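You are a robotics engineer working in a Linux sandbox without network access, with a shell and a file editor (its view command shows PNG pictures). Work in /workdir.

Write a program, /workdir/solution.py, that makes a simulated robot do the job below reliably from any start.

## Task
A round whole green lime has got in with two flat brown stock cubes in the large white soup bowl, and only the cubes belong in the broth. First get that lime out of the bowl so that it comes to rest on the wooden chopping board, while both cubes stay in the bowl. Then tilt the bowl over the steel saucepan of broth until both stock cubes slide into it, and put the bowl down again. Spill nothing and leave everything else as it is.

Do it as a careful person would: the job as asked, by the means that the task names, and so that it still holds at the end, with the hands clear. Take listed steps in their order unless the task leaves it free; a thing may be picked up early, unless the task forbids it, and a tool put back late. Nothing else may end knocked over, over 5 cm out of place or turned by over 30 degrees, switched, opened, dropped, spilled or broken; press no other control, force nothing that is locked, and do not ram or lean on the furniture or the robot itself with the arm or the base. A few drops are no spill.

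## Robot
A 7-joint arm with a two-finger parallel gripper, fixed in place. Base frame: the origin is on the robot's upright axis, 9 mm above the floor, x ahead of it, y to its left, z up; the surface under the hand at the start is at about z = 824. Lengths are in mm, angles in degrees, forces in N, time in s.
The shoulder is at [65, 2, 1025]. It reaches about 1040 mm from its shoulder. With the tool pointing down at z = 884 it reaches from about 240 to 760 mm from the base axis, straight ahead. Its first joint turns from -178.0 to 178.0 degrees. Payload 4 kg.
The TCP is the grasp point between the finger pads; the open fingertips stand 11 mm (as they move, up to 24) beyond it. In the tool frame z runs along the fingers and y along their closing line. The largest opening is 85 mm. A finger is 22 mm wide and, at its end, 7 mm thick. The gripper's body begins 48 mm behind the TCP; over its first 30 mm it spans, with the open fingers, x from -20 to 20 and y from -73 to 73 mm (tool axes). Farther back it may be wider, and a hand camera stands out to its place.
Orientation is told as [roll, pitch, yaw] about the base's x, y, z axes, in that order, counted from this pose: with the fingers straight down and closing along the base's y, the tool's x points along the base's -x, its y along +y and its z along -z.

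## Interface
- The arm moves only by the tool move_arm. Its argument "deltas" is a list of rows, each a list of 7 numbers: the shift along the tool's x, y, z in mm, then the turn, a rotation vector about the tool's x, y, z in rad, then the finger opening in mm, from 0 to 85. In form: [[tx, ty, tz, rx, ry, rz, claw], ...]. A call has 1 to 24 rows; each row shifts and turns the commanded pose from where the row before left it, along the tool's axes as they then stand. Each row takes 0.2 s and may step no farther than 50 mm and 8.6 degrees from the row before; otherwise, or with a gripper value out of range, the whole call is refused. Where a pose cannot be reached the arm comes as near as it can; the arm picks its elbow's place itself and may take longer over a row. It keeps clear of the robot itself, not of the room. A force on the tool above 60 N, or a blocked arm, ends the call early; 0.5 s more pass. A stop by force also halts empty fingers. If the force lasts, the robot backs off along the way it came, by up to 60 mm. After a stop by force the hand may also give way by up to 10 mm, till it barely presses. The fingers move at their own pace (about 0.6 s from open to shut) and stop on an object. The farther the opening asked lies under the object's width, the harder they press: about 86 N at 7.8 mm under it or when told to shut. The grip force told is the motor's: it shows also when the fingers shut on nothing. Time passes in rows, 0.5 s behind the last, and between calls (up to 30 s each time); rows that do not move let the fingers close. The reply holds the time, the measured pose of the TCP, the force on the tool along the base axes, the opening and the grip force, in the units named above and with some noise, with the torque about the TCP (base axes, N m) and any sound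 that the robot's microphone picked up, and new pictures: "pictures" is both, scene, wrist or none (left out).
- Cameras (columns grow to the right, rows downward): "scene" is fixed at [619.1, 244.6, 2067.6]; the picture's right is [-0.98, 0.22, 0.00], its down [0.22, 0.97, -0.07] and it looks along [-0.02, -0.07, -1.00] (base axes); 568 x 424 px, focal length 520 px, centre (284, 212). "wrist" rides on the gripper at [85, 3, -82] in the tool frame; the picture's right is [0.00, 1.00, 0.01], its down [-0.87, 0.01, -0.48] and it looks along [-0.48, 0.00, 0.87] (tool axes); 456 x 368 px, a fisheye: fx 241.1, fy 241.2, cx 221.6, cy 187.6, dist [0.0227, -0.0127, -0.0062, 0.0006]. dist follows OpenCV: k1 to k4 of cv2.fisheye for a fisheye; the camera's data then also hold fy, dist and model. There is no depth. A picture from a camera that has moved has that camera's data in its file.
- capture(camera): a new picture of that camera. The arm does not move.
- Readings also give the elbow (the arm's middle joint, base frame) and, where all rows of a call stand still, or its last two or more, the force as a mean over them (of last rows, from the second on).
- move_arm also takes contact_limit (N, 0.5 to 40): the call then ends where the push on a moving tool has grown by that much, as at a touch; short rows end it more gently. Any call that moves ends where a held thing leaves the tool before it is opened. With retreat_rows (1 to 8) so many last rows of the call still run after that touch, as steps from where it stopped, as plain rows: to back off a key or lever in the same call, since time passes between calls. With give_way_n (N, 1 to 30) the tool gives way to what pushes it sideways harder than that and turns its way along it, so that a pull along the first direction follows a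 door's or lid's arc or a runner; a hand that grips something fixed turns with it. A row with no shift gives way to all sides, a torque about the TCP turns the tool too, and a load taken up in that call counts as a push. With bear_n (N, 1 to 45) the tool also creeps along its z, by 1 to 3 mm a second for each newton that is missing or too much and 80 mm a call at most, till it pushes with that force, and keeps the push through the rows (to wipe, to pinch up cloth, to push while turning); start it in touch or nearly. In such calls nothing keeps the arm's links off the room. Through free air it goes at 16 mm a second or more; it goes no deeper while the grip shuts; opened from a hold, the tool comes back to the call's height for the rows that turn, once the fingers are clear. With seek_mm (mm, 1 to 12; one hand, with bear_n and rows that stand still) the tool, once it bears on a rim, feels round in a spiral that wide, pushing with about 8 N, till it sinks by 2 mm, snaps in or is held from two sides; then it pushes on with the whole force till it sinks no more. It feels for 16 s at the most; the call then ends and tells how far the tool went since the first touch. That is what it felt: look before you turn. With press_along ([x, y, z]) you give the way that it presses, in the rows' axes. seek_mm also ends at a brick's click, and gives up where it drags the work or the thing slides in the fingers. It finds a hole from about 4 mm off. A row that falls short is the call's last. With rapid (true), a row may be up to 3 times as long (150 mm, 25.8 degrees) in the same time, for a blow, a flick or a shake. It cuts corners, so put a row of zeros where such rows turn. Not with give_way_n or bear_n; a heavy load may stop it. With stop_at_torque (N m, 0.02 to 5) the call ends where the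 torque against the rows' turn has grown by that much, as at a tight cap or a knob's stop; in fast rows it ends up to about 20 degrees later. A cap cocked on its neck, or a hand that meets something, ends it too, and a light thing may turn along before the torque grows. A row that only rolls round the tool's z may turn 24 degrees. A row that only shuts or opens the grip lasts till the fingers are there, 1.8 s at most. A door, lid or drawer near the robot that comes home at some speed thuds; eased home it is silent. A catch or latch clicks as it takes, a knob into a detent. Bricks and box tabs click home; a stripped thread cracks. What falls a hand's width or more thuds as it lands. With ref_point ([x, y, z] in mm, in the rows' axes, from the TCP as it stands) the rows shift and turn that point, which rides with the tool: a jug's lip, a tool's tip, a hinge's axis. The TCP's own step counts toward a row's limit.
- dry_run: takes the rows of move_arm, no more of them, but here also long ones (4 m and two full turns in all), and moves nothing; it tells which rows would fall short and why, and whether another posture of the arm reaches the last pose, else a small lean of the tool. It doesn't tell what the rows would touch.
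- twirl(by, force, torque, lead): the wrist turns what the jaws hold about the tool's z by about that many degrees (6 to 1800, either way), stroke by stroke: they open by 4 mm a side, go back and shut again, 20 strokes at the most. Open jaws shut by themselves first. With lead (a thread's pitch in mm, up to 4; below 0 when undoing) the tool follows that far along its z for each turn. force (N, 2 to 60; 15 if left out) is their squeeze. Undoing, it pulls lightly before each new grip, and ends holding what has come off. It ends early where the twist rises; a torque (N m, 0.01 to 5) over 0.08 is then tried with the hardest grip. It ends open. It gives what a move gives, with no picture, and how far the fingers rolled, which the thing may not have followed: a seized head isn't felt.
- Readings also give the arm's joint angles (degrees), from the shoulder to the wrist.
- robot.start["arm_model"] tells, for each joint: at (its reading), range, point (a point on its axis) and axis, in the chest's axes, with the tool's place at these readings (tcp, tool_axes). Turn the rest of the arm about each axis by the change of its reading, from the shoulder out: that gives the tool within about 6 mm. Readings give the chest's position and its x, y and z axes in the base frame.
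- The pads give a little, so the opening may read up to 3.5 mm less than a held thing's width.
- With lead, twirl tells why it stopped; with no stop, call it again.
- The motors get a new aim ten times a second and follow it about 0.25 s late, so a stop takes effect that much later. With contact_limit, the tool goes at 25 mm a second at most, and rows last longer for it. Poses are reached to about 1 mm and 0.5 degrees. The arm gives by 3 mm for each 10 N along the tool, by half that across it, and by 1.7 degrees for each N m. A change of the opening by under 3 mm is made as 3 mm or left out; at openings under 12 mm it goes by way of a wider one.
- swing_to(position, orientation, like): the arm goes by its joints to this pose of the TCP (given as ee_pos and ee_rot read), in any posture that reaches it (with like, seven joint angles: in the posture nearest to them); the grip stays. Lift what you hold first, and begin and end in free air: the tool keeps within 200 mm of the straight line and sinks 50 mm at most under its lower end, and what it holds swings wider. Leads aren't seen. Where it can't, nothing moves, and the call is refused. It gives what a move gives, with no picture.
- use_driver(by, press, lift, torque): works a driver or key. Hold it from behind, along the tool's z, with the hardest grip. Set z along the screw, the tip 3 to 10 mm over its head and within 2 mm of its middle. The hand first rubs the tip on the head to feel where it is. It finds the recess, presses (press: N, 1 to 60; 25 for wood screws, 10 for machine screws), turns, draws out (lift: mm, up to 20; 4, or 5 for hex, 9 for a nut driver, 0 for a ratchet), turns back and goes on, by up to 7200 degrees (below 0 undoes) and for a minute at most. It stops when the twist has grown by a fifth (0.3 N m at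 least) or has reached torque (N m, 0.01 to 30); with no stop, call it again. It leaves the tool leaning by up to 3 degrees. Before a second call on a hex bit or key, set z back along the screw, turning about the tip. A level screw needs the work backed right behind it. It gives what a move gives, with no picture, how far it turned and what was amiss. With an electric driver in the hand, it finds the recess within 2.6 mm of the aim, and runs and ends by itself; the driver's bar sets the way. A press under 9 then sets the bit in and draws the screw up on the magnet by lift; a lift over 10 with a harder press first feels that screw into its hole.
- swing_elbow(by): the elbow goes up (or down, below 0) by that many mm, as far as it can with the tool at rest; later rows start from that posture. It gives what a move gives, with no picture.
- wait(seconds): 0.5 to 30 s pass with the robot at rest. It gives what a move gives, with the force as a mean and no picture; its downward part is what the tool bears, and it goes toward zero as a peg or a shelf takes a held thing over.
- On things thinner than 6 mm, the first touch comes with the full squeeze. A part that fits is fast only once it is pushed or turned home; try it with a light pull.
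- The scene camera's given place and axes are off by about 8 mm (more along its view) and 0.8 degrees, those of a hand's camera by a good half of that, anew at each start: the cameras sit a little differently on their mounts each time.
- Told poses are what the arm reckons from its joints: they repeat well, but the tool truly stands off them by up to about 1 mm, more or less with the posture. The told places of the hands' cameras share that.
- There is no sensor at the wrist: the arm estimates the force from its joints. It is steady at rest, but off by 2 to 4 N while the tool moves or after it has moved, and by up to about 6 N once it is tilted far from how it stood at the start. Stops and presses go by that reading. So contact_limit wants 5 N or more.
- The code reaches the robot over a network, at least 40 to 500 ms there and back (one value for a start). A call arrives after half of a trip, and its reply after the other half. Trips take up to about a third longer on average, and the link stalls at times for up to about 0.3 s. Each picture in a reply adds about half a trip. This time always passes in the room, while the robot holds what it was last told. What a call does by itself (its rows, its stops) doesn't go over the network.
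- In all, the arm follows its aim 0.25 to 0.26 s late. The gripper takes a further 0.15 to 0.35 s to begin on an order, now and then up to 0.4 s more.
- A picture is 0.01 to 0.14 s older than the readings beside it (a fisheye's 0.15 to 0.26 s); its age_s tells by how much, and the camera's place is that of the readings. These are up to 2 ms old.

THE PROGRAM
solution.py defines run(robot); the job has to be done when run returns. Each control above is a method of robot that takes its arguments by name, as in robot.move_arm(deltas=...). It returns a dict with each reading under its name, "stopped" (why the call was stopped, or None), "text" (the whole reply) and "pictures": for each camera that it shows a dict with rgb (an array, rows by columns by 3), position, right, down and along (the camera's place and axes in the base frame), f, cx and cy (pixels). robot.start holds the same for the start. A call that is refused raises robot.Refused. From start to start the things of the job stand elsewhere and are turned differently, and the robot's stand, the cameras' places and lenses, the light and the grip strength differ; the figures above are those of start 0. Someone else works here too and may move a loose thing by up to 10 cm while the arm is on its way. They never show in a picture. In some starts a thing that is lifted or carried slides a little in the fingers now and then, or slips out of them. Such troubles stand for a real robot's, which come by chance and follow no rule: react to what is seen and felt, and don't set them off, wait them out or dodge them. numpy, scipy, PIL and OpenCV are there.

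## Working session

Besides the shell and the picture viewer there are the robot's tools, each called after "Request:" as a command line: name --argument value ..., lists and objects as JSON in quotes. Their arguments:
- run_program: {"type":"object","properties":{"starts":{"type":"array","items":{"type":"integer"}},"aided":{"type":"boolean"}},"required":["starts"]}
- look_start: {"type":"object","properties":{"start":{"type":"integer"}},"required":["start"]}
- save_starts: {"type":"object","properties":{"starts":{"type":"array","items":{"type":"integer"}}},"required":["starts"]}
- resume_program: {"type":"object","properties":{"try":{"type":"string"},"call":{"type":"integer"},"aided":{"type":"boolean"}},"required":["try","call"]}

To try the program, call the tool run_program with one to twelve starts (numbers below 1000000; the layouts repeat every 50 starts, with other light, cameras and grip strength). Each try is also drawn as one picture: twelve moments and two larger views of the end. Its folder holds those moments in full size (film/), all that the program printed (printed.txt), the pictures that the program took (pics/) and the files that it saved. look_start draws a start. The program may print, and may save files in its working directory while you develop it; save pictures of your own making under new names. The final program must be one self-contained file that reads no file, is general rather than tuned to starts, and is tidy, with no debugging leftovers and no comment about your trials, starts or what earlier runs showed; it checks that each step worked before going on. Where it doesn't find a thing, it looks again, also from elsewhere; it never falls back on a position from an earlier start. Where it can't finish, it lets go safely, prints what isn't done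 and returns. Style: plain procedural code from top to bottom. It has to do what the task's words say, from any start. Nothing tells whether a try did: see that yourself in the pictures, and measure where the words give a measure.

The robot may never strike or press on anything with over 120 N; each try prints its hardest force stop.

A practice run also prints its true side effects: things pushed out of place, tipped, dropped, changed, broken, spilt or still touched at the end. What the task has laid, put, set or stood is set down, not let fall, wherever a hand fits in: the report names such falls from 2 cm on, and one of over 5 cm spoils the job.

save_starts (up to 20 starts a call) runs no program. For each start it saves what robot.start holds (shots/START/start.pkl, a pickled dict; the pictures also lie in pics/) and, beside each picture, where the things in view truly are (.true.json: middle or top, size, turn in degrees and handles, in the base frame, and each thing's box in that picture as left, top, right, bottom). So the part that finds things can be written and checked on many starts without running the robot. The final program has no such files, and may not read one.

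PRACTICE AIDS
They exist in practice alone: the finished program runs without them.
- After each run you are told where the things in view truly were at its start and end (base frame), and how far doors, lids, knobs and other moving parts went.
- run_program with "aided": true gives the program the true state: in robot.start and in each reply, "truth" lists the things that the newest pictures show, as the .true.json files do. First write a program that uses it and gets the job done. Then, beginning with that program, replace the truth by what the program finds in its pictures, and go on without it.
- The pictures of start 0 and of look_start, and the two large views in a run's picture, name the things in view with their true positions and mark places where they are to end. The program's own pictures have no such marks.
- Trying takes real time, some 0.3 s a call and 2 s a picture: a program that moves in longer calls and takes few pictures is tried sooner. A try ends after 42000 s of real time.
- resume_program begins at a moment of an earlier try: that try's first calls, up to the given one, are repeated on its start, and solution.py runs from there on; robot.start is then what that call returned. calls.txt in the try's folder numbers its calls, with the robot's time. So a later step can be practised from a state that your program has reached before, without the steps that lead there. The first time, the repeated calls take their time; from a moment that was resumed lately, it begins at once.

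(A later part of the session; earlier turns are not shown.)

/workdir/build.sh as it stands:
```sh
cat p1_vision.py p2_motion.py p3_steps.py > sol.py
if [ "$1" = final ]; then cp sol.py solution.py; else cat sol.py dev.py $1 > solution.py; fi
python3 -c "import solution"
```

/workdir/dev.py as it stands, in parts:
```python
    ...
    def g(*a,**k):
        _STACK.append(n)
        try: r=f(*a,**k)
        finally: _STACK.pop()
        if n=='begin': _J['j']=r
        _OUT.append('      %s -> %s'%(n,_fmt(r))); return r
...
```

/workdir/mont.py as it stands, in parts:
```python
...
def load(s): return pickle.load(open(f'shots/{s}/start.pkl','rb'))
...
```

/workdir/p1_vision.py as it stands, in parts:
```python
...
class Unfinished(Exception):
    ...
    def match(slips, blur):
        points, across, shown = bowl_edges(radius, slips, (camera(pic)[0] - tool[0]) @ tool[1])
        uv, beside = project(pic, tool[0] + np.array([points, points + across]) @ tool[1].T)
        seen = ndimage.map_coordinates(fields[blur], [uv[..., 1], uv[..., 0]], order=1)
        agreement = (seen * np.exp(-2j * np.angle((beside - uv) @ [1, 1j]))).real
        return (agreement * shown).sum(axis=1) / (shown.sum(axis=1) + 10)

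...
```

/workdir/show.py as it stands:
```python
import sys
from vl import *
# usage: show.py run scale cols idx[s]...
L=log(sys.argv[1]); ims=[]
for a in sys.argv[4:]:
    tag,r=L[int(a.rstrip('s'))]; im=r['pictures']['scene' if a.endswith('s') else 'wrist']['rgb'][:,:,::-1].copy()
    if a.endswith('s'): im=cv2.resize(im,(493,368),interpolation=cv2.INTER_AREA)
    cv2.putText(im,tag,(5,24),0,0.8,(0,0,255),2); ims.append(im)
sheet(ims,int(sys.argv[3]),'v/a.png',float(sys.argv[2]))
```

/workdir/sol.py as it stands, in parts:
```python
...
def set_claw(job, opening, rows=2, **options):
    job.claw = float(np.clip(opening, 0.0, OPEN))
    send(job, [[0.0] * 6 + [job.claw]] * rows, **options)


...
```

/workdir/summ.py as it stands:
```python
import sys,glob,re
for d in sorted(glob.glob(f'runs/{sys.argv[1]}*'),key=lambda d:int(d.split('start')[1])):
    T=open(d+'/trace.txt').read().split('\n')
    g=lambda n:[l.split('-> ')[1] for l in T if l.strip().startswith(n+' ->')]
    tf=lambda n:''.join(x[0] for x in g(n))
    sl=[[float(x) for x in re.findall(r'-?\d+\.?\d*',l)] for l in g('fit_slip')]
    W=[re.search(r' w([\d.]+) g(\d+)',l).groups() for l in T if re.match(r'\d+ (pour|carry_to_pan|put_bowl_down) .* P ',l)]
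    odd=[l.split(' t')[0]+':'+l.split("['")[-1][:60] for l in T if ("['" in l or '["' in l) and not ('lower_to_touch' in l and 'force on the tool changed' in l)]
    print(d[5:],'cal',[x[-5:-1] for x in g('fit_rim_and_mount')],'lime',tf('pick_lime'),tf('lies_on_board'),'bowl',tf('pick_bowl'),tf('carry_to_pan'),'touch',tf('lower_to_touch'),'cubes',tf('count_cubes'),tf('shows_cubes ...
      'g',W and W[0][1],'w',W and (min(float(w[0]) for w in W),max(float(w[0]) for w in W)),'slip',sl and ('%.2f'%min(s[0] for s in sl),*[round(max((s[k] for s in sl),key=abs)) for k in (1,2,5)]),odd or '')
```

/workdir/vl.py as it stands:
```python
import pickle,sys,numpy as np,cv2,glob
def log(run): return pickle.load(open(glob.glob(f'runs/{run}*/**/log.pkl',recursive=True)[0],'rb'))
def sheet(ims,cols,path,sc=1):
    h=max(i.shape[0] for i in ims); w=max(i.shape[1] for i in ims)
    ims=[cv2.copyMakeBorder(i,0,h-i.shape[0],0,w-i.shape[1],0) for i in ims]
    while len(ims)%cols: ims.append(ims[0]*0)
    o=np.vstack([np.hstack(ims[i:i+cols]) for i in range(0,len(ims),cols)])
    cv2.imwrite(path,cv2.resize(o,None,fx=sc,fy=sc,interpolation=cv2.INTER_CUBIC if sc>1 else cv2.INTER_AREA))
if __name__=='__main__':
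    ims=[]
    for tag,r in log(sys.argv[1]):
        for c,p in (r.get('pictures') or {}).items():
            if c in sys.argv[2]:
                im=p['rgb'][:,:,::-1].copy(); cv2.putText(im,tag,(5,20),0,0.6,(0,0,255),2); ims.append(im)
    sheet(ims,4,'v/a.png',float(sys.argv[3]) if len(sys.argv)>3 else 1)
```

Request:
run_program --starts '[5,8,10,12,13,17]' --aided true

```text
start 5: the program ran to its end; ended at 130 s after 53 calls; force stops 0; side effects: whole lime broken; picture: runs/013_start5/film.png
truly, at the start (base frame, mm): lime middle [358.0, 124.0, 872.0], turned -86.0 degrees; chopping board top [634.0, 60.0, 854.0], turned -80.0 degrees; soup bowl middle [358.0, 145.0, 865.0], turned -89.0 degrees; saucepan middle [496.0, 409.0, 887.0], turned 155.0 degrees; stock cube middle [374.0, 145.0, 847.0], turned -89.0 degrees; stock cube middle [342.0, 145.0, 847.0], turned -89.0 degrees; spring onion middle [511.0, 109.0, 862.0], turned -80.0 degrees; spring onion middle [551.0, 98.0, 862.0], turned -80.0 degrees; teaspoon middle [556.0, 204.0, 861.0], turned 1.0 degrees; four zone key middle [266.0, 398.0, 838.0], slid to -0.0 (shut 0.0, open 1.0)
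truly, at the end (base frame, mm): lime middle [358.0, 129.0, 868.0], turned -81.0 degrees; chopping board top [634.0, 60.0, 854.0], turned -80.0 degrees; soup bowl middle [358.0, 145.0, 865.0], turned -89.0 degrees; saucepan middle [496.0, 409.0, 887.0], turned 155.0 degrees; stock cube middle [372.0, 156.0, 847.0], turned -106.0 degrees; stock cube middle [344.0, 155.0, 847.0], turned -74.0 degrees; spring onion middle [511.0, 109.0, 862.0], turned -80.0 degrees; spring onion middle [551.0, 98.0, 862.0], turned -80.0 degrees; teaspoon middle [556.0, 204.0, 861.0], turned 1.0 degrees; ginger piece middle [610.0, 142.0, 866.0], turned -80.0 degrees; spring onion leaf middle [589.0, 6.0, 858.0], turned to 0.0 degrees (shut -70.0, open 70.0); spring onion leaf middle [595.0, 14.0, 857.0], turned to -0.0 degrees (shut -70.0, open 70.0); spring onion leaf middle [616.0, -2.0, 862.0], turned to 0.0 degrees (shut -70.0, open 70.0); spring onion leaf middle [628.0, 31.0, 858.0], turned to 0.0 degrees (shut -70.0, open 70.0); spring onion leaf middle [621.0, 5.0, 857.0], turned to 0.0 degrees (shut -70.0, open 70.0); spring onion leaf middle [631.0, 5.0, 863.0], turned to 0.0 degrees (shut -70.0, open 70.0)
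truly, parts that move: four zone key slides from 0 (shut) to 1 (open) mm: -0 at the start, -0 to -0 on the way, -0 at the end; spring onion leaf turns from -70 (shut) to 70 (open) degrees: 0 at the start, 0 to 0 on the way, 0 at the end; spring onion leaf turns from -70 (shut) to 70 (open) degrees: -0 at the start, -0 to -0 on the way, -0 at the end; spring onion leaf turns from -70 (shut) to 70 (open) degrees: -0 at the start, -0 to -0 on the way, 0 at the end; spring onion leaf turns from -70 (shut) to 70 (open) degrees: 0 at the start, 0 to 0 on the way, 0 at the end; spring onion leaf turns from -70 (shut) to 70 (open) degrees: -0 at the start, -0 to -0 on the way, 0 at the end; spring onion leaf turns from -70 (shut) to 70 (open) degrees: -0 at the start, -0 to -0 on the way, 0 at the end; top utensil unit drawer slides from 0 (shut) to 439 (open) mm: 0 at the start, 0 to 0 on the way, 0 at the end
Not done: the lime is not on the board and the cubes are not in the saucepan (the lime could not be set down on the board).

start 8: the program ran to its end; ended at 126 s after 51 calls; force stops 0; side effects: none; picture: runs/013_start8/film.png
truly, at the start (base frame, mm): lime middle [415.0, 141.0, 882.0], turned -89.0 degrees; chopping board top [693.0, 103.0, 867.0], turned -92.0 degrees; soup bowl middle [414.0, 162.0, 878.0], turned -87.0 degrees; saucepan middle [532.0, 514.0, 901.0], turned 148.0 degrees; stock cube middle [431.0, 167.0, 859.0], turned -89.0 degrees; stock cube middle [396.0, 165.0, 859.0], turned -87.0 degrees; four zone key middle [313.0, 415.0, 851.0], slid to -0.0 (shut 0.0, open 1.0); three zone key middle [311.0, 457.0, 851.0], slid to -0.0 (shut 0.0, open 1.0); two zone key middle [309.0, 499.0, 851.0], slid to -0.0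 (shut 0.0, open 1.0); one zone key middle [307.0, 541.0, 851.0], slid to -0.0 (shut 0.0, open 1.0)
truly, at the end (base frame, mm): lime middle [605.0, -32.0, 888.0], turned -90.0 degrees; chopping board top [693.0, 103.0, 867.0], turned -92.0 degrees; soup bowl middle [417.0, 162.0, 878.0], turned -88.0 degrees; saucepan middle [532.0, 514.0, 901.0], turned 148.0 degrees; spring onion leaf middle [662.0, 47.0, 875.0], turned to -0.0 degrees (shut -70.0, open 70.0); spring onion leaf middle [679.0, 50.0, 876.0], turned to 0.0 degrees (shut -70.0, open 70.0); spring onion leaf middle [669.0, 52.0, 870.0], turned to 0.0 degrees (shut -70.0, open 70.0); spring onion leaf middle [637.0, 60.0, 871.0], turned to 0.0 degrees (shut -70.0, open 70.0); spring onion leaf middle [645.0, 67.0, 870.0], turned to 0.0 degrees (shut -70.0, open 70.0); spring onion leaf middle [681.0, 76.0, 871.0], turned to 0.0 degrees (shut -70.0, open 70.0); lemongrass stalk middle [574.0, -179.0, 851.0], turned 34.0 degrees; lemongrass stalk middle [513.0, -144.0, 851.0], turned 9.0 degrees; garlic clove middle [740.0, -227.0, 859.0], turned -122.0 degrees; lime half middle [797.0, 103.0, 908.0], turned -93.0 degrees; oak chopping board middle [693.0, 103.0, 857.0], turned -92.0 degrees; garlic clove middle [789.0, -208.0, 860.0], turned -67.0 degrees
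truly, parts that move: four zone key slides from 0 (shut) to 1 (open) mm: -0 at the start, -0 to -0 on the way, -0 at the end; three zone key slides from 0 (shut) to 1 (open) mm: -0 at the start, -0 to -0 on the way, -0 at the end; two zone key slides from 0 (shut) to 1 (open) mm: -0 at the start, -0 to -0 on the way, -0 at the end; one zone key slides from 0 (shut) to 1 (open) mm: -0 at the start, -0 to -0 on the way, -0 at the end; spring onion leaf turns from -70 (shut) to 70 (open) degrees: 0 at the start, 0 to 0 on the way, 0 at the end; spring onion leaf turns from -70 (shut) to 70 (open) degrees: 0 at the start, 0 to 0 on the way, 0 at the end; spring onion leaf turns from -70 (shut) to 70 (open) degrees: -0.1 at the start, -0.1 to -0.1 on the way, -0.1 at the end; spring onion leaf turns from -70 (shut) to 70 (open) degrees: -0.1 at the start, -0.1 to 0 on the way, 0 at the end

start 10: the program ran to its end; ended at 144 s after 49 calls; force stops 0; side effects: none; picture: runs/013_start10/film.png
truly, at the start (base frame, mm): lime middle [120.0, -345.0, 875.0], turned -175.0 degrees; chopping board top [95.0, -624.0, 856.0], turned -173.0 degrees; soup bowl middle [143.0, -343.0, 867.0], turned -175.0 degrees; saucepan middle [532.0, -526.0, 890.0], turned -9.0 degrees; stock cube middle [146.0, -359.0, 848.0], turned -175.0 degrees; stock cube middle [143.0, -327.0, 848.0], turned -173.0 degrees; spring onion middle [152.0, -503.0, 864.0], turned -173.0 degrees; spring onion leaf middle [44.0, -575.0, 860.0], turned to 0.0 degrees (shut -70.0, open 70.0); spring onion middle [139.0, -543.0, 864.0], turned -173.0 degrees; spring onion leaf middle [51.0, -582.0, 859.0], turned to 0.0 degrees (shut -70.0, open 70.0); spring onion leaf middle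 [34.0, -602.0, 864.0], turned to -0.1 degrees (shut -70.0, open 70.0); spring onion leaf middle [40.0, -618.0, 865.0], turned to -0.1 degrees (shut -70.0, open 70.0); spring onion leaf middle [41.0, -608.0, 859.0], turned to -0.1 degrees (shut -70.0, open 70.0)
truly, at the end (base frame, mm): lime middle [-56.0, -561.0, 880.0], turned 175.0 degrees; chopping board top [95.0, -624.0, 856.0], turned -173.0 degrees; soup bowl middle [142.0, -345.0, 867.0], turned -168.0 degrees; saucepan middle [532.0, -526.0, 890.0], turned -9.0 degrees; spring onion leaf middle [34.0, -602.0, 864.0], turned to -0.0 degrees (shut -70.0, open 70.0); spring onion leaf middle [44.0, -575.0, 860.0], turned to 0.0 degrees (shut -70.0, open 70.0); spring onion leaf middle [40.0, -618.0, 866.0], turned to -0.0 degrees (shut -70.0, open 70.0); spring onion leaf middle [51.0, -582.0, 859.0], turned to 0.0 degrees (shut -70.0, open 70.0); lemongrass stalk middle [-175.0, -503.0, 840.0], turned -71.0 degrees; spring onion leaf middle [41.0, -608.0, 859.0], turned to -0.0 degrees (shut -70.0, open 70.0); spring onion leaf middle [66.0, -616.0, 860.0], turned to -0.0 degrees (shut -70.0, open 70.0); lemongrass stalk middle [-225.0, -513.0, 840.0], turned -83.0 degrees; small garnish bowl middle [-294.0, -554.0, 853.0], turned -175.0 degrees; garlic clove middle [-232.0, -687.0, 848.0], turned 150.0 degrees; oak chopping board middle [95.0, -624.0, 846.0], turned -173.0 degrees; spring onion middle [139.0, -543.0, 864.0], turned -173.0 degrees
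truly, parts that move: spring onion leaf turns from -70 (shut) to 70 (open) degrees: 0 at the start, 0 to 0 on the way, 0 at the end; spring onion leaf turns from -70 (shut) to 70 (open) degrees: 0 at the start, 0 to 0 on the way, 0 at the end; spring onion leaf turns from -70 (shut) to 70 (open) degrees: -0.1 at the start, -0.1 to -0 on the way, -0 at the end; spring onion leaf turns from -70 (shut) to 70 (open) degrees: -0.1 at the start, -0.1 to -0 on the way, -0 at the end; spring onion leaf turns from -70 (shut) to 70 (open) degrees: -0.1 at the start, -0.1 to -0 on the way, -0 at the end; spring onion leaf turns from -70 (shut) to 70 (open) degrees: 0 at the start, 0 to 0 on the way, -0 at the end; four zone key slides from 0 (shut) to 1 (open) mm: -0 at the start, -0 to -0 on the way, -0 at the end; top utensil unit drawer slides from 0 (shut) to 445 (open) mm: 0 at the start, 0 to 0 on the way, 0 at the end

start 12: the program ran to its end; ended at 149 s after 50 calls; force stops 0; side effects: none; picture: runs/013_start12/film.png
truly, at the start (base frame, mm): lime middle [394.0, 134.0, 904.0], turned -90.0 degrees; chopping board top [679.0, 57.0, 888.0], turned -73.0 degrees; soup bowl middle [394.0, 156.0, 899.0], turned -91.0 degrees; saucepan middle [610.0, 556.0, 922.0], turned 82.0 degrees; stock cube middle [412.0, 160.0, 880.0], turned -92.0 degrees; stock cube middle [377.0, 160.0, 880.0], turned -88.0 degrees; lemongrass stalk middle [507.0, -145.0, 872.0], turned -36.0 degrees; pressed lime half middle [470.0, -293.0, 882.0], turned -21.0 degrees; lemongrass stalk middle [548.0, -237.0, 872.0], turned -10.0 degrees; spring onion middle [548.0, 92.0, 896.0], turned -73.0 degrees
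truly, at the end (base frame, mm): lime middle [646.0, -107.0, 910.0], turned -93.0 degrees; chopping board top [679.0, 57.0, 888.0], turned -73.0 degrees; soup bowl middle [398.0, 154.0, 899.0], turned -100.0 degrees; saucepan middle [610.0, 556.0, 922.0], turned 82.0 degrees; spring onion leaf middle [668.0, -8.0, 896.0], turned to 0.0 degrees (shut -70.0, open 70.0); spring onion leaf middle [639.0, -4.0, 892.0], turned to 0.0 degrees (shut -70.0, open 70.0); spring onion leaf middle [683.0, 0.0, 897.0], turned to 0.0 degrees (shut -70.0, open 70.0); spring onion leaf middle [645.0, 5.0, 891.0], turned to 0.0 degrees (shut -70.0, open 70.0); spring onion leaf middle [673.0, -1.0, 891.0], turned to 0.0 degrees (shut -70.0, open 70.0); lemongrass stalk middle [507.0, -145.0, 872.0], turned -36.0 degrees; lemongrass stalk middle [548.0, -237.0, 872.0], turned -10.0 degrees; garlic clove middle [702.0, -260.0, 880.0], turned -126.0 degrees; spring onion leaf middle [676.0, 26.0, 892.0], turned to 0.0 degrees (shut -70.0, open 70.0); garlic clove middle [753.0, -243.0, 881.0], turned -71.0 degrees; small garnish bowl middle [561.0, -308.0, 885.0], turned -91.0 degrees; side plate middle [728.0, -262.0, 877.0], turned -91.0 degrees
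truly, parts that move: spring onion leaf turns from -70 (shut) to 70 (open) degrees: 0 at the start, 0 to 0 on the way, 0 at the end; spring onion leaf turns from -70 (shut) to 70 (open) degrees: 0 at the start, 0 to 0 on the way, 0 at the end; spring onion leaf turns from -70 (shut) to 70 (open) degrees: 0 at the start, 0 to 0 on the way, 0 at the end; spring onion leaf turns from -70 (shut) to 70 (open) degrees: -0 at the start, -0 to -0 on the way, 0 at the end; spring onion leaf turns from -70 (shut) to 70 (open) degrees: 0 at the start, 0 to 0 on the way, 0 at the end; four zone key slides from 0 (shut) to 1 (open) mm: -0 at the start, -0 to -0 on the way, -0 at the end; three zone key slides from 0 (shut) to 1 (open) mm: -0 at the start, -0 to -0 on the way, -0 at the end; spring onion leaf turns from -70 (shut) to 70 (open) degrees: 0 at the start, 0 to 0 on the way, 0 at the end

start 13: the program ran to its end; ended at 135 s after 46 calls; force stops 0; side effects: lime was let fall 3 cm into its place; picture: runs/013_start13/film.png
truly, at the start (base frame, mm): lime middle [367.0, 136.0, 864.0], turned -86.0 degrees; chopping board top [651.0, 92.0, 847.0], turned -96.0 degrees; soup bowl middle [365.0, 159.0, 858.0], turned -86.0 degrees; saucepan middle [568.0, 551.0, 880.0], turned 88.0 degrees; stock cube middle [382.0, 160.0, 840.0], turned -87.0 degrees; stock cube middle [349.0, 158.0, 840.0], turned -85.0 degrees; lemongrass stalk middle [505.0, -142.0, 831.0], turned -3.0 degrees; lemongrass stalk middle [498.0, -192.0, 831.0], turned -9.0 degrees; pressed lime half middle [472.0, -269.0, 842.0], turned -16.0 degrees
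truly, at the end (base frame, mm): lime middle [699.0, -44.0, 869.0], turned -97.0 degrees; chopping board top [651.0, 92.0, 847.0], turned -96.0 degrees; soup bowl middle [367.0, 158.0, 858.0], turned -92.0 degrees; saucepan middle [568.0, 551.0, 880.0], turned 88.0 degrees; lime half middle [753.0, 85.0, 888.0], turned -97.0 degrees; spring onion leaf middle [633.0, 40.0, 857.0], turned to -0.0 degrees (shut -70.0, open 70.0); spring onion leaf middle [616.0, 38.0, 855.0], turned to -0.0 degrees (shut -70.0, open 70.0); spring onion leaf middle [624.0, 43.0, 850.0], turned to -0.0 degrees (shut -70.0, open 70.0); garlic clove middle [742.0, -199.0, 841.0], turned -66.0 degrees; garlic clove middle [693.0, -220.0, 839.0], turned -121.0 degrees; spring onion leaf middle [637.0, 66.0, 851.0], turned to -0.0 degrees (shut -70.0, open 70.0); spring onion leaf middle [593.0, 53.0, 851.0], turned to 0.0 degrees (shut -70.0, open 70.0); glass citrus juicer middle [746.0, 80.0, 871.0], turned 125.0 degrees; spring onion leaf middle [601.0, 59.0, 850.0], turned to 0.0 degrees (shut -70.0, open 70.0); side plate middle [718.0, -220.0, 836.0], turned -86.0 degrees; garlic clove middle [731.0, -234.0, 840.0], turned 44.0 degrees
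truly, parts that move: spring onion leaf turns from -70 (shut) to 70 (open) degrees: 0 at the start, 0 to 0 on the way, 0 at the end; spring onion leaf turns from -70 (shut) to 70 (open) degrees: 0 at the start, 0 to 0 on the way, 0 at the end; spring onion leaf turns from -70 (shut) to 70 (open) degrees: -0 at the start, -0 to -0 on the way, -0 at the end; spring onion leaf turns from -70 (shut) to 70 (open) degrees: -0 at the start, -0 to -0 on the way, -0 at the end; spring onion leaf turns from -70 (shut) to 70 (open) degrees: -0 at the start, -0 to -0 on the way, -0 at the end; spring onion leaf turns from -70 (shut) to 70 (open) degrees: -0 at the start, -0 to -0 on the way, -0 at the end; top utensil unit drawer slides from 0 (shut) to 438 (open) mm: 0 at the start, 0 to 0 on the way, 0 at the end; four zone key slides from 0 (shut) to 1 (open) mm: -0 at the start, -0 to -0 on the way, -0 at the end

start 17: the program ran to its end; ended at 129 s after 50 calls; force stops 0; side effects: none; picture: runs/013_start17/film.png
truly, at the start (base frame, mm): lime middle [376.0, 123.0, 871.0], turned -92.0 degrees; chopping board top [644.0, 45.0, 861.0], turned -90.0 degrees; soup bowl middle [375.0, 141.0, 872.0], turned -91.0 degrees; saucepan middle [606.0, 523.0, 894.0], turned 81.0 degrees; stock cube middle [391.0, 149.0, 853.0], turned -96.0 degrees; stock cube middle [360.0, 150.0, 853.0], turned -86.0 degrees; spring onion middle [530.0, 117.0, 868.0], turned -90.0 degrees; four zone key middle [292.0, 402.0, 845.0], slid to -0.0 (shut 0.0, open 1.0)
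truly, at the end (base frame, mm): lime middle [712.0, -69.0, 881.0], turned -95.0 degrees; chopping board top [644.0, 45.0, 861.0], turned -90.0 degrees; soup bowl middle [374.0, 141.0, 872.0], turned -91.0 degrees; saucepan middle [606.0, 523.0, 894.0], turned 81.0 degrees; spring onion leaf middle [631.0, -9.0, 870.0], turned to 0.0 degrees (shut -70.0, open 70.0); lime half middle [748.0, 48.0, 901.0], turned -91.0 degrees; spring onion leaf middle [614.0, -13.0, 868.0], turned to 0.0 degrees (shut -70.0, open 70.0); spring onion leaf middle [621.0, -7.0, 863.0], turned to 0.0 degrees (shut -70.0, open 70.0); spring onion leaf middle [632.0, 17.0, 864.0], turned to 0.0 degrees (shut -70.0, open 70.0); spring onion leaf middle [588.0, 0.0, 865.0], turned to 0.0 degrees (shut -70.0, open 70.0); spring onion leaf middle [596.0, 7.0, 864.0], turned to 0.0 degrees (shut -70.0, open 70.0); glass citrus juicer middle [741.0, 43.0, 884.0], turned 131.0 degrees; oak chopping board middle [644.0, 45.0, 850.0], turned -90.0 degrees; garlic clove middle [723.0, -256.0, 853.0], turned -71.0 degrees; garlic clove middle [673.0, -272.0, 853.0], turned -126.0 degrees; side plate middle [698.0, -275.0, 849.0], turned -91.0 degrees
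truly, parts that move: four zone key slides from 0 (shut) to 1 (open) mm: -0 at the start, -0 to -0 on the way, -0 at the end; spring onion leaf turns from -70 (shut) to 70 (open) degrees: 0 at the start, 0 to 0 on the way, 0 at the end; spring onion leaf turns from -70 (shut) to 70 (open) degrees: 0 at the start, 0 to 0 on the way, 0 at the end; spring onion leaf turns from -70 (shut) to 70 (open) degrees: -0.1 at the start, -0.1 to -0 on the way, 0 at the end; spring onion leaf turns from -70 (shut) to 70 (open) degrees: 0.1 at the start, 0 to 0.1 on the way, 0 at the end; spring onion leaf turns from -70 (shut) to 70 (open) degrees: -0.1 at the start, -0.1 to -0 on the way, 0 at the end; spring onion leaf turns from -70 (shut) to 70 (open) degrees: -0.1 at the start, -0.1 to -0 on the way, 0 at the end; three zone key slides from 0 (shut) to 1 (open) mm: -0 at the start, -0 to -0 on the way, -0 at the end
```

```bash
cd /workdir && python3 summ.py 013; cat > slips.sh <<'E'
for d in runs/$1*; do echo $d; grep -E 'TRUESLIP|fit_slip' $d/trace.txt | sed -E 's/^([0-9]+ [a-z_]{4})[a-z_]* t([0-9]+) .* (w[0-9.]+ g[0-9]+) .*TRUESLIP/\n\1 \3/; s/ +fit_slip ->//' | tr -d '\n' | sed -E 's/([0-9][0-9] (pick|carr|pour|put_|lowe))/\n\1/g'; echo; done
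E
sh slips.sh 013_start13; sh slips.sh 013_start5; sh slips.sh 013_start8
```

```text
013_start5 cal ['0.24'] lime FT FF bowl   touch FFFF cubes   spill  g [] w [] slip [] 
013_start8 cal ['0.21'] lime T FTT bowl T T touch TT cubes 20 F spill F g 20 w (12.4, 12.4) slip ('0.60', 3, 2, -12) 
013_start10 cal ['0.22'] lime T FTT bowl T T touch TT cubes 20 F spill F g 58 w (9.6, 9.6) slip ('0.55', -7, -10, 12) 
013_start12 cal ['0.24'] lime T FTT bowl T T touch TT cubes 20 F spill F g 73 w (10.1, 12.3) slip ('0.59', -5, 4, -5) 
013_start13 cal ['0.19'] lime T FTT bowl T T touch T cubes 20 F spill F g 53 w (11.2, 12.7) slip ('0.53', 6, 6, -9) ['17 place_lime:stopped in row 9: the held thing left the tool; the commande']
013_start17 cal ['0.26'] lime T FTT bowl T T touch TT cubes 20 F spill F g 81 w (11.1, 11.1) slip ('0.55', -2, 1, -4) 
runs/013_start13

27 pick w14.4 g51 [ 0.3 -6.1  1.3] tilt 7/0 (0.58 [ 6.3  1.1  0.6 -0.2  1.4])
28 carr w14.4 g52 [ 0.1 -5.8  2.2] tilt 1/6
29 carr w12.7 g53 [ 2.2 -3.2 -0.9] tilt 3/7 (0.57 [3.  3.8 0.2 4.2 3.4])
30 pour w12.7 g53 [ 1.8 -3.8 -0.9] tilt 41/36 (0.65 [3.4 2.4 0.4 4.6 1.9])
31 pour w12.7 g53 [ 2.7 -3.5 -1.7] tilt 71/66 (0.71 [ 3.6  3.1 -0.4 -2.2 -5.3])
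32 pour w12.5 g53 [ 2.2 -3.5 -1.1] tilt 87/82 (0.70 [ 4.3  4.5 -0.8 -2.5 -8.6])
33 pour w11.6 g54 [ 2.4 -0.7 -3.1] tilt 99/97 (0.73 [ 0.3  5.4 -0.3 -1.5 -5.2])
34 pour w11.6 g54 [ 1.8 -1.1 -3.5] tilt 1/4 (0.63 [ 1.   3.9 -0.9 -2.  -6.2])
35 put_ w11.2 g54 [ 2.6 -0.5 -3.2] tilt 2/4 (0.53 [ 0.6  5.5  0.1 -1.  -3.1])
36 put_ w11.2 g53 [ 2.8 -0.2 -3. ] tilt 0/5 (0.54 [ 0.9  5.7 -0.7 -1.4 -5.1])
37 put_ w11.2 g54 [ 3.1 -1.1 -3.5] tilt 0/5
38 lowe w11.2 g54 [ 3.3 -0.8 -3.9] tilt 0/5
39 put_ w19.6 g0 [ 3.5 -1.  -3.4] tilt 0/5
40 put_ w30.4 g0 [ 3.5 -1.1 -3.3] tilt 0/5
runs/013_start5

runs/013_start8

32 pick w12.4 g20 [ 0.7  0.7 -2. ] tilt 1/0 (0.60 [  2.6  -1.3  -0.4  -2.5 -11.7])
33 carr w12.4 g19 [ 0.2  0.8 -1.7] tilt 4/3
34 carr w12.4 g20 [ 0.6  0.1 -1.2] tilt 3/3 (0.71 [-0.5  0.3 -0.9 -0.4 -4.4])
35 pour w12.4 g20 [-0.   1.1 -1.7] tilt 40/40 (0.72 [-1.   1.1 -0.3 -0.1 -2.9])
36 pour w12.4 g20 [-0.1  1.5 -2.5] tilt 70/70 (0.76 [-1.2  0.9 -0.4 -0.7 -3.1])
37 pour w12.4 g20 [ 0.5  1.7 -2.1] tilt 86/87 (0.71 [-1.7  0.7 -0.3  0.3 -1.1])
38 pour w12.4 g20 [ 0.6  1.5 -2.6] tilt 103/103 (0.72 [ 0.4  1.9 -0.3 -0.7 -6.7])
39 pour w12.4 g19 [-0.7  0.2 -1.7] tilt 1/1 (0.68 [-1.1  0.4 -0.  -0.5 -3.2])
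40 put_ w12.4 g20 [-0.5  1.  -1.9] tilt 1/1 (0.61 [ 0.2  1.1  0.3 -0.6 -4.1])
41 put_ w12.4 g20 [-0.6  0.9 -2.4] tilt 1/1 (0.61 [-0.1  0.8  0.3 -0.7 -3.2])
42 put_ w12.4 g20 [ 0.3  0.5 -2.3] tilt 1/1
43 lowe w12.4 g20 [-0.4  0.9 -1.8] tilt 1/1
44 put_ w20.0 g0 [ 0.6  0.9 -1.4] tilt 0/0
45 put_ w30.1 g0 [ 0.7  0.8 -1.4] tilt 0/0
```

```bash
cd /workdir && cat > tr.sh <<'E'
# usage: tr.sh run from to
awk -v a=$2 -v b=$3 '/^[0-9]+ /{n=$1} n>=a&&n<=b' runs/$1/trace.txt | sed -E 's/ j\[[^]]*\]//; s/ \| epan[^|]*//; s/ \| (bowl|cube).*//; s/the force on the tool changed by as much as was asked.*/TOUCH/; s/; the commande.*//' | awk '/TRUE /{printf " T%s", substr($0,index($0,"TRUE")+4); next}{printf "\n%s",$0}' | tr -s ' '; echo
E
sh tr.sh 013_start5 8 53; sh tr.sh 013_start13 8 20
```

```text
8 measure_lime t20 [333.7 81.9 981. ] F[1 0 2] w85.1 g0 P T lime [358 124 872] t30
9 measure_lime t22 [432.7 106.7 982.5] F[ 0 -2 0] w85.1 g0 P T lime [358 124 872] t30
 fit_lime -> {mid=[358.5 125. 871. ] rad=22.49 yaw=87.07 slo=8.72 mis=0.55}
 measure_lime -> {mid=[358.5 125. 871. ] rad=22.49 yaw=87.07 slo=8.72 mis=0.55}
 lies_on_board -> False
 free_spot -> ([720.4 -54.8 853.4] 59.23)
 free_spot -> ([570.4 159.2 853.4] 44.27)
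 free_spot -> ([580.4 -92.8 853.4] 46.17)
 free_spot -> ([720.4 -54.8 853.4] 59.23)
10 find_board t26 [ 687.1 -82.2 1049.4] F[-1 2 2] w85.1 g0 P T lime [358 124 872] t30
 free_spot -> ([728.4 -58.8 853.4] 60.53)
 find_board -> [728.4 -58.8 853.4]
11 locate_bowl t30 [383.8 103.3 988.9] F[ 2 -1 1] w85.1 g0 P T lime [358 124 872] t30
 spot_bowl -> (0.79 [359.4 144.2 895.6 69.2])
 locate_bowl -> <pic>
12 pick_lime t32 [358.4 124.6 959. ] F[ 1 -1 0] w57.1 g0 P T lime [358 124 872] t30
13 pick_lime t36 [358.7 124.5 883.5] F[ 0 -1 2] w57.1 g0 T lime [358 124 872] t30
14 pick_lime t38 [357.9 124.9 884.2] F[ 0 -1 2] w46.5 g0 T lime [359 124 871] t30
15 pick_lime t40 [358.6 125. 883.8] F[ 1 -1 2] w37.3 g12 T lime [358 128 868] t30
16 pick_lime t42 [358.6 125. 883.9] F[ 1 -1 2] w36.3 g25 T lime [358 128 868] t30
17 pick_lime t43 [358.6 125. 883.9] F[ 0 -1 2] w57.8 g0 T lime [357 129 868] t29
18 pick_lime t45 [358.5 124.7 959. ] F[0 1 0] w57.8 g0 T lime [357 129 868] t29
 pick_lime -> False
19 measure_lime t47 [329.8 63.6 985.1] F[1 0 2] w85.1 g0 P T lime [357 129 868] t29
20 measure_lime t49 [430.7 114.3 984.1] F[-1 -1 2] w85.1 g0 P T lime [357 129 868] t29
 fit_lime -> {mid=[357.9 130.2 868.6] rad=18.59 yaw=90.44 slo=2.16 mis=0.49}
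 measure_lime -> {mid=[357.9 130.2 868.6] rad=18.59 yaw=90.44 slo=2.16 mis=0.49}
 lies_on_board -> False
21 locate_bowl t51 [382.7 102.9 989.3] F[ 0 -1 0] w85.1 g0 P T lime [357 129 868] t29
 spot_bowl -> (0.79 [356.9 144.4 895.6 69.2])
 locate_bowl -> <pic>
22 pick_lime t54 [358.4 130.6 958.2] F[ 2 -2 3] w49.2 g0 P T lime [357 129 868] t29
23 pick_lime t58 [358.5 130.6 882.7] F[2 0 2] w49.2 g0 T lime [357 129 868] t29
24 pick_lime t60 [358.5 130.6 882.9] F[2 0 3] w36.0 g34 T lime [358 129 868] t29
25 pick_lime t63 [357.7 130.1 960.7] F[-1 0 -2] w36.0 g35 T lime [357 129 946] t29
 pick_lime -> True
26 place_lime t67 [ 717.7 -101. 981.1] F[ 0 2 -1] w36.0 g35 P T lime [ 718 -103 965] t31
 free_spot -> ([728.4 -58.8 853.4] 59.67)
27 place_lime t70 [728.1 -58.1 897.4] F[ 1 -1 1] w36.0 g34 T lime [728 -60 881] t30
28 lower_to_touch t72 [728.3 -58.1 897. ] F[ 1 -1 3] w36.0 g35 ['stopped in row 4: TOUCH T lime [728 -60 881] t30
29 lower_to_touch t74 [728.2 -58.1 896.9] F[0 0 3] w36.0 g35 ['stopped in row 4: TOUCH T lime [728 -60 881] t30
30 lower_to_touch t75 [728.4 -58.1 896.9] F[-2 0 1] w36.0 g35 ['stopped in row 4: TOUCH T lime [728 -60 881] t30
 lower_to_touch -> False
31 place_lime t78 [729. -58.5 947.1] F[ 2 -1 0] w36.0 g34 T lime [728 -61 931] t30
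32 place_lime t80 [ 717.5 -100.4 981.5] F[ 0 1 -1] w36.0 g35 P T lime [ 718 -103 965] t31
 free_spot -> ([728.4 -58.8 853.4] 59.67)
33 place_lime t83 [728.3 -58.1 897.9] F[ 1 -3 0] w36.0 g35 T lime [728 -60 882] t30
34 lower_to_touch t84 [728.9 -58.2 897. ] F[ 1 -2 3] w36.0 g35 ['stopped in row 4: TOUCH T lime [728 -60 881] t30
35 lower_to_touch t86 [728.7 -58.2 897. ] F[ 1 -1 2] w36.0 g35 ['stopped in row 4: TOUCH T lime [728 -60 881] t30
36 lower_to_touch t88 [728.7 -58.2 897. ] F[ 0 -1 2] w36.0 g34 ['stopped in row 4: TOUCH T lime [728 -60 881] t30
 lower_to_touch -> False
37 place_lime t90 [728.6 -58.6 947.2] F[ 0 -1 -1] w35.6 g34 T lime [728 -60 928] t31
38 place_lime t92 [ 717.8 -100.5 981.8] F[ 0 -2 0] w35.6 g34 P T lime [ 719 -102 963] t32
 free_spot -> ([728.4 -58.8 853.4] 59.67)
39 place_lime t95 [728.9 -58.8 900.3] F[1 0 5] w35.6 g34 T lime [729 -60 881] t31
40 lower_to_touch t97 [728.8 -58.9 900.3] F[-1 1 1] w35.6 g34 ['stopped in row 4: TOUCH T lime [728 -60 881] t31
41 lower_to_touch t98 [728.6 -58.8 900.3] F[0 0 2] w35.6 g34 ['stopped in row 4: TOUCH T lime [728 -60 881] t31
42 lower_to_touch t100 [728.5 -58.8 900.3] F[ 1 -1 1] w35.6 g34 ['stopped in row 4: TOUCH T lime [728 -60 881] t31
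 lower_to_touch -> False
43 place_lime t102 [728.7 -58.7 949.9] F[1 1 0] w35.6 g34 T lime [728 -60 931] t31
44 t106 [538.6 38.6 950.6] F[ 0 -2 1] w35.6 g33 T lime [538 37 931] t32
45 t110 [357.4 128.8 960.4] F[3 0 0] w34.6 g27 T lime [358 129 938] t32
46 lower_to_touch t114 [358. 128.6 915.6] F[ 0 -2 1] w34.6 g27 T lime [358 128 893] t32
47 lower_to_touch t118 [357.5 129.7 890.9] F[2 1 3] w34.6 g27 ['stopped in row 13: TOUCH T lime [358 129 868] t32
48 lower_to_touch t119 [357.3 129.7 890.8] F[1 1 2] w34.6 g27 ['stopped in row 3: TOUCH T lime [357 129 868] t32
49 lower_to_touch t121 [357.2 129.5 890.7] F[1 0 2] w34.6 g27 ['stopped in row 3: TOUCH T lime [357 129 868] t32
 lower_to_touch -> False
50 release_lime t123 [357.2 129.5 890.7] F[1 0 1] w40.9 g0 T lime [358 129 868] t34
51 release_lime t125 [357.2 129.5 890.8] F[1 0 1] w50.8 g0 T lime [358 129 868] t34
52 release_lime t127 [357.2 129.3 945.8] F[ 2 -1 0] w50.8 g0 T lime [358 129 868] t34
 release_lime -> None
53 t130 [ 356.7 129.4 1137.2] F[ 0 -1 3] w50.8 g0 T lime [358 129 868] t34

8 measure_lime t28 [340.8 92.5 971.6] F[2 0 0] w85.3 g0 P T lime [367 136 864] t10
9 measure_lime t29 [441.9 118.4 972.2] F[ 1 -1 1] w85.3 g0 P T lime [367 136 864] t10
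 fit_lime -> {mid=[367.2 136.4 863.9] rad=21.61 yaw=87.29 slo=-17.93 mis=0.55}
 measure_lime -> {mid=[367.2 136.4 863.9] rad=21.61 yaw=87.29 slo=-17.93 mis=0.55}
 lies_on_board -> False
 free_spot -> ([691.3 -44. 845.6] 58.00)
 free_spot -> ([697.3 -50. 845.6] 60.46)
 free_spot -> ([559.3 -40. 845.6] 52.80)
 free_spot -> ([691.3 -44. 845.6] 58.00)
10 find_board t33 [ 680. -79.6 1042.4] F[ 1 -2 -1] w85.3 g0 P T lime [367 136 864] t10
 free_spot -> ([705.3 -50. 845.6] 60.03)
 find_board -> [705.3 -50. 845.6]
11 locate_bowl t36 [391.4 116.2 980.2] F[ 0 -2 0] w85.3 g0 P T lime [367 136 864] t10
 spot_bowl -> (0.81 [366.3 157. 888.1 69.7])
 locate_bowl -> <pic>
12 pick_lime t38 [367.8 136.3 952.3] F[ 1 -1 0] w55.2 g0 P T lime [367 136 864] t10
13 pick_lime t42 [367.7 136.1 877. ] F[ 1 -1 0] w55.2 g0 T lime [367 136 864] t10
14 pick_lime t44 [367.6 136.1 877.3] F[ 1 -1 0] w42.4 g24 T lime [367 136 864] t10
15 pick_lime t46 [367.1 136.4 953.3] F[ 2 -1 -2] w42.4 g24 T lime [367 136 940] t10
 pick_lime -> True
16 place_lime t50 [705.3 -94.2 972.3] F[ 2 -1 -2] w42.4 g24 P T lime [705 -97 956] t10
 free_spot -> ([701.3 -50. 845.6] 60.00)
17 place_lime t52 [701.2 -49.3 901. ] F[ 2 -2 0] w36.8 g0 ['stopped in row 9: the held thing left the tool T lime [702 -52 870] t21
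 place_lime -> [701.3 -50. 845.6]
18 measure_lime t53 [646.2 -92.4 978.9] F[2 0 0] w84.8 g0 P T lime [699 -44 869] t0
19 measure_lime t55 [734.7 -95.5 987.2] F[ 1 -2 0] w84.8 g0 P T lime [699 -44 869] t0
 fit_lime -> {mid=[698.8 -45.6 868.7] rad=22.50 yaw=82.19 slo=-10.70 mis=0.45}
 measure_lime -> {mid=[698.8 -45.6 868.7] rad=22.50 yaw=82.19 slo=-10.70 mis=0.45}
 lies_on_board -> True T lime [699 -44 869] t0
 spot_pan -> (0.66 [553.6 462. 927.9 91. ])
```

```bash
cd /workdir && cat > t5.py <<'E'
from t1 import *; import re
for d in sorted(glob.glob('runs/01[013]*')):
    T=open(d+'/trace.txt').read().split('\n'); s=int(d.split('start')[1])
    TT={t['name']:t for t in json.load(open(f'shots/{s}/pics/000_wrist.true.json'))['things']+json.load(open(f'shots/{s}/pics/000_scene.true.json'))['things']}
    rad=[float(re.search(r'rad=([\d.]+)',l)[1]) for l in T if 'measure_lime ->' in l]
    W=[re.search(r' w([\d.]+) g(\d+)',l).groups() for l in T if re.match(r'\d+ (pick_lime|place_lime) ',l)]
    G=[re.search(r' w([\d.]+) g(\d+)',l).groups() for l in T if re.match(r'\d+ (pour) ',l)]
    print(d[5:],TT['lime']['size'],TT['lime']['tilt'],'meas',np.array(rad)*2,'asked %.1f'%(2*rad[0]-5),' '.join('/'.join(w) for w in W[2:6]),'max',G[:1] and G[0][1])
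L=log('013_start5'); print(L[14][1]['text'])
E
python3 t5.py; python3 show.py 013_start5 1 3 8 9 12 19 20 26
```

```text
010_start1 [50.0, 41.0, 40.0] 16 meas [38.4 40.3] asked 33.4 37.6/28 37.6/28 37.6/28 37.6/28 max 90
010_start10 [59.0, 49.0, 47.0] 10 meas [46.1 48.1] asked 41.1 45.9/21 45.9/21 45.9/21 45.9/21 max 57
010_start2 [53.0, 43.0, 42.0] 13 meas [40.2 42.5] asked 35.2 40.8/15 40.8/14 40.8/14 40.5/14 max 26
010_start5 [59.0, 48.0, 46.0] 30 meas [45.3 46.1] asked 40.3 43.2/27 43.2/26 43.2/26 43.2/26 max 84
011_start11 [59.0, 48.0, 47.0] 31 meas [45.9 46.7] asked 40.9 45.2/24 45.2/24 45.2/24 45.2/24 max 81
011_start12 [57.0, 46.0, 45.0] 16 meas [43.7 45.8] asked 38.7 43.5/28 43.1/26 43.1/26 43.1/26 max []
011_start13 [55.0, 45.0, 44.0] 10 meas [43.4 44.8 45.2] asked 38.4 42.8/21 42.8/20 42.4/20 42.8/20 max 54
011_start14 [53.0, 44.0, 42.0] 16 meas [40.1 40.8 40.8] asked 35.1 38.9/18 38.9/18 38.9/17 38.9/18 max 81
011_start15 [54.0, 44.0, 43.0] 24 meas [42.1 43.9 44.7] asked 37.1 40.8/20 40.8/19 40.8/19 40.8/19 max 39
011_start16 [58.0, 47.0, 46.0] 14 meas [44.6 46.3 46.7] asked 39.6 44.0/30 44.0/30 44.0/30 44.0/30 max 57
011_start17 [51.0, 42.0, 41.0] 36 meas [39.2 40.4 40.5] asked 34.2 38.1/31 38.1/31 38.1/30 38.1/30 max 81
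011_start4 [61.0, 50.0, 48.0] 14 meas [47.2 48.6 48.3] asked 42.2 45.2/17 45.2/17 45.2/18 45.2/17 max 96
011_start6 [58.0, 48.0, 46.0] 0 meas [45.7 46.9 46.9] asked 40.7 46.0/19 46.0/19 45.5/18 45.5/18 max 41
011_start7 [56.0, 46.0, 45.0] 29 meas [43.  44.8 44.5] asked 38.0 42.0/33 42.0/33 42.0/34 42.0/33 max 85
011_start8 [54.0, 44.0, 43.0] 18 meas [42.5 44.  43.9] asked 37.5 41.6/10 41.2/18 41.2/18 41.2/18 max 20
011_start9 [58.0, 48.0, 46.0] 15 meas [45.7 47.7 47.3] asked 40.7 44.0/31 44.0/31 44.0/31 44.0/31 max 95
013_start10 [59.0, 49.0, 47.0] 10 meas [45.9 48.4 48.1] asked 40.9 45.9/23 45.9/22 45.9/22 45.9/22 max 57
013_start12 [57.0, 46.0, 45.0] 16 meas [44.1 46.  45.9] asked 39.1 43.5/24 43.5/24 43.5/23 43.5/23 max 74
013_start13 [55.0, 45.0, 44.0] 10 meas [43.2 45.  45.6] asked 38.2 42.4/24 42.4/24 42.4/24 36.8/0 max 53
013_start17 [51.0, 42.0, 41.0] 36 meas [39.6 41.2 41.1] asked 34.6 38.9/30 38.9/30 38.9/29 38.9/29 max 81
013_start5 [59.0, 48.0, 46.0] 30 meas [45.  37.2] asked 40.0 46.5/0 37.3/12 36.3/25 57.8/0 max []
013_start8 [54.0, 44.0, 43.0] 18 meas [42.5 44.  43.9] asked 37.5 41.9/11 41.2/18 41.2/18 41.2/18 max 20
t: 38.5
ee_pos: [357.9, 124.9, 884.2]
ee_rot: [-0.1, -0.2, -92.9]
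contact_force: [-0.2, -1.3, 2.0]
mean force: [-0.19, -1.27, 4.0]
ft_torque: [0.13, -0.03, 0.13]
width: 46.5
grip_force: 0.1
joint angles: [11.9, 16.7, -13.1, 122.2, 5.8, 41.8, 58.2]
elbow: [178.0, 19.0, 1428.1]
joints allow a turn about the tool's z of: [320.0, -190.0]
chest position: [0.2, 0.1, 1024.9]
chest axes: [[1.0, 0.0, 0.0], [0.0, 1.0, 0.0], [0.0, 0.0, 1.0]]
```

View /workdir/v/a.png

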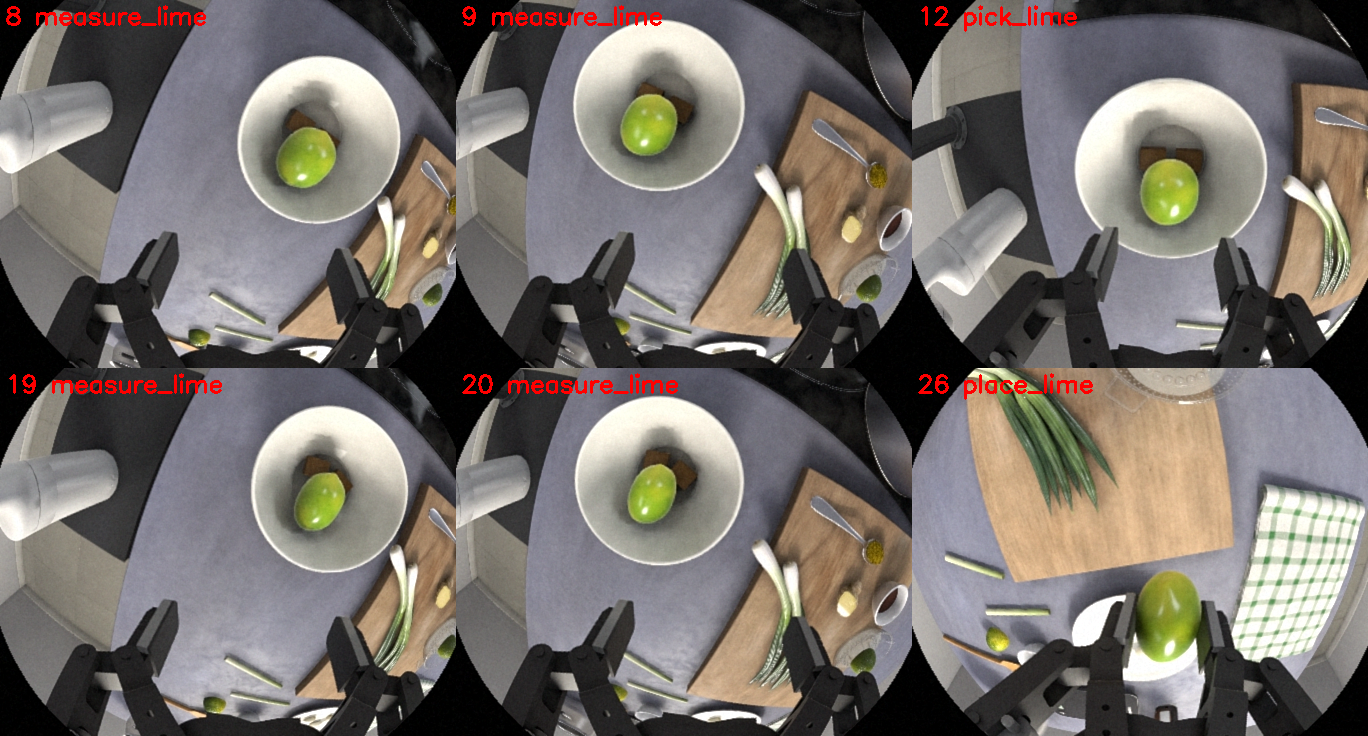

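```bash
cd /workdir && cat > x2.py <<'E'

def _run(robot):
    job=SimpleNamespace(robot=robot,reading=robot.start,claw=0,holding=None,pictures={},mount=np.zeros(6),gains={"scene": np.ones(3), "wrist": np.ones(3)})
    w=robot.start['width']-12
    set_claw(job,w+2,rows=3); o=[(round(w+2,1),job.reading['width'],job.reading['grip_force'])]
    for a in np.arange(w-1,w-11,-1.0):
        t=job.reading['t']
        if a<w-1: set_claw(job,a+4.5,rows=2)
        t=job.reading['t']
        set_claw(job,a,rows=5); o.append((round(a,1),job.reading['width'],job.reading['grip_force'],round(job.reading['t']-t,1)))
    print(o)
E
sh build.sh x2.py; grep -m3 pick_lime runs/011_start{17,4,7}/trace.txt | cut -c1-100
```

```text
runs/011_start17/trace.txt:12 pick_lime t27 [375.2 146.8 955.7] F[2 0 0] w51.3 g0 j[ 38  17   2 107 
runs/011_start17/trace.txt:13 pick_lime t30 [376.5 127.4 882.9] F[0 1 1] w51.3 g0 j[ 36  23   3 115 
runs/011_start17/trace.txt:14 pick_lime t32 [376.3 127.6 883.3] F[0 1 0] w38.1 g31 j[ 36  23   3 115
runs/011_start4/trace.txt:12 pick_lime t28 [427.2 119.3 991.1] F[1 0 1] w59.2 g0 j[ 20  14   2 101  
runs/011_start4/trace.txt:13 pick_lime t31 [427.5 119.3 916.3] F[ 1 -2  2] w59.2 g0 j[ 21  19   4 10
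runs/011_start4/trace.txt:14 pick_lime t33 [427.9 119.6 917.1] F[ 1 -2  3] w45.2 g17 j[ 21  19   4 1
runs/011_start7/trace.txt:12 pick_lime t28 [394.3 120.3 982.3] F[ 0 -1  0] w55.1 g0 j[ 16  11  -5 10
runs/011_start7/trace.txt:13 pick_lime t32 [395.2 120.8 907.6] F[-2 -2  1] w55.1 g0 j[ 16  17  -5 11
runs/011_start7/trace.txt:14 pick_lime t34 [395.  120.7 908.4] F[-2 -2  1] w42.0 g33 j[ 16  17  -5 1
```

Request:
resume_program --try "013_start5" --call 13

```text
start 5: the program ran to its end; ended at 74 s after 20 calls; force stops 0; side effects: whole lime broken; whole lime is still touched; picture: runs/014_start5/film.png
truly, at the start (base frame, mm): lime middle [358.0, 124.0, 872.0], turned -86.0 degrees; chopping board top [634.0, 60.0, 854.0], turned -80.0 degrees; soup bowl middle [358.0, 145.0, 865.0], turned -89.0 degrees; saucepan middle [496.0, 409.0, 887.0], turned 155.0 degrees; stock cube middle [374.0, 145.0, 847.0], turned -89.0 degrees; stock cube middle [342.0, 145.0, 847.0], turned -89.0 degrees; spring onion middle [511.0, 109.0, 862.0], turned -80.0 degrees; spring onion middle [551.0, 98.0, 862.0], turned -80.0 degrees; teaspoon middle [556.0, 204.0, 861.0], turned 1.0 degrees; four zone key middle [266.0, 398.0, 838.0], slid to -0.0 (shut 0.0, open 1.0)
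truly, at the end (base frame, mm): lime middle [359.0, 125.0, 870.0], turned -87.0 degrees; chopping board top [634.0, 60.0, 854.0], turned -80.0 degrees; soup bowl middle [358.0, 145.0, 865.0], turned -89.0 degrees; saucepan middle [496.0, 409.0, 887.0], turned 155.0 degrees; stock cube middle [374.0, 149.0, 847.0], turned -92.0 degrees; stock cube middle [342.0, 148.0, 847.0], turned -87.0 degrees; spring onion middle [511.0, 109.0, 862.0], turned -80.0 degrees; top utensil unit drawer middle [417.0, 70.0, 722.0], slid to 0.0 (shut 0.0, open 439.0); spring onion middle [551.0, 98.0, 862.0], turned -80.0 degrees; teaspoon middle [556.0, 204.0, 861.0], turned 1.0 degrees; ginger piece middle [610.0, 142.0, 866.0], turned -80.0 degrees; spring onion leaf middle [589.0, 6.0, 858.0], turned to 0.0 degrees (shut -70.0, open 70.0); spring onion leaf middle [595.0, 14.0, 857.0], turned to -0.0 degrees (shut -70.0, open 70.0); oak chopping board middle [634.0, 60.0, 844.0], turned -80.0 degrees; lemongrass stalk middle [451.0, -143.0, 838.0], turned -12.0 degrees; spring onion leaf middle [628.0, 31.0, 858.0], turned to 0.0 degrees (shut -70.0, open 70.0)
truly, parts that move: four zone key slides from 0 (shut) to 1 (open) mm: -0 at the start, -0 to -0 on the way, -0 at the end; spring onion leaf turns from -70 (shut) to 70 (open) degrees: 0 at the start, 0 to 0 on the way, 0 at the end; spring onion leaf turns from -70 (shut) to 70 (open) degrees: -0 at the start, -0 to -0 on the way, -0 at the end; spring onion leaf turns from -70 (shut) to 70 (open) degrees: -0 at the start, -0 to -0 on the way, -0 at the end; spring onion leaf turns from -70 (shut) to 70 (open) degrees: 0 at the start, 0 to 0 on the way, 0 at the end; spring onion leaf turns from -70 (shut) to 70 (open)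 degrees: -0 at the start, -0 to -0 on the way, -0 at the end; spring onion leaf turns from -70 (shut) to 70 (open) degrees: -0 at the start, -0 to -0 on the way, -0 at the end; top utensil unit drawer slides from 0 (shut) to 439 (open) mm: 0 at the start, 0 to 0 on the way, 0 at the end
[(47.1, 47.2, 0.6), (44.1, 44.9, 0.1, 2.1), (43.1, 43.6, 0.1, 2.1), (42.1, 42.9, 0.1, 2.1), (41.1, 41.9, 1.7, 2.3), (40.1, 41.2, 6.1, 2.1), (39.1, 39.3, 0.0, 2.4), (38.1, 38.3, 0.9, 2.3), (37.1, 37.6, 2.4, 2.0), (36.1, 36.0, 0.1, 2.2), (35.1, 35.6, 3.2, 2.3)]
```

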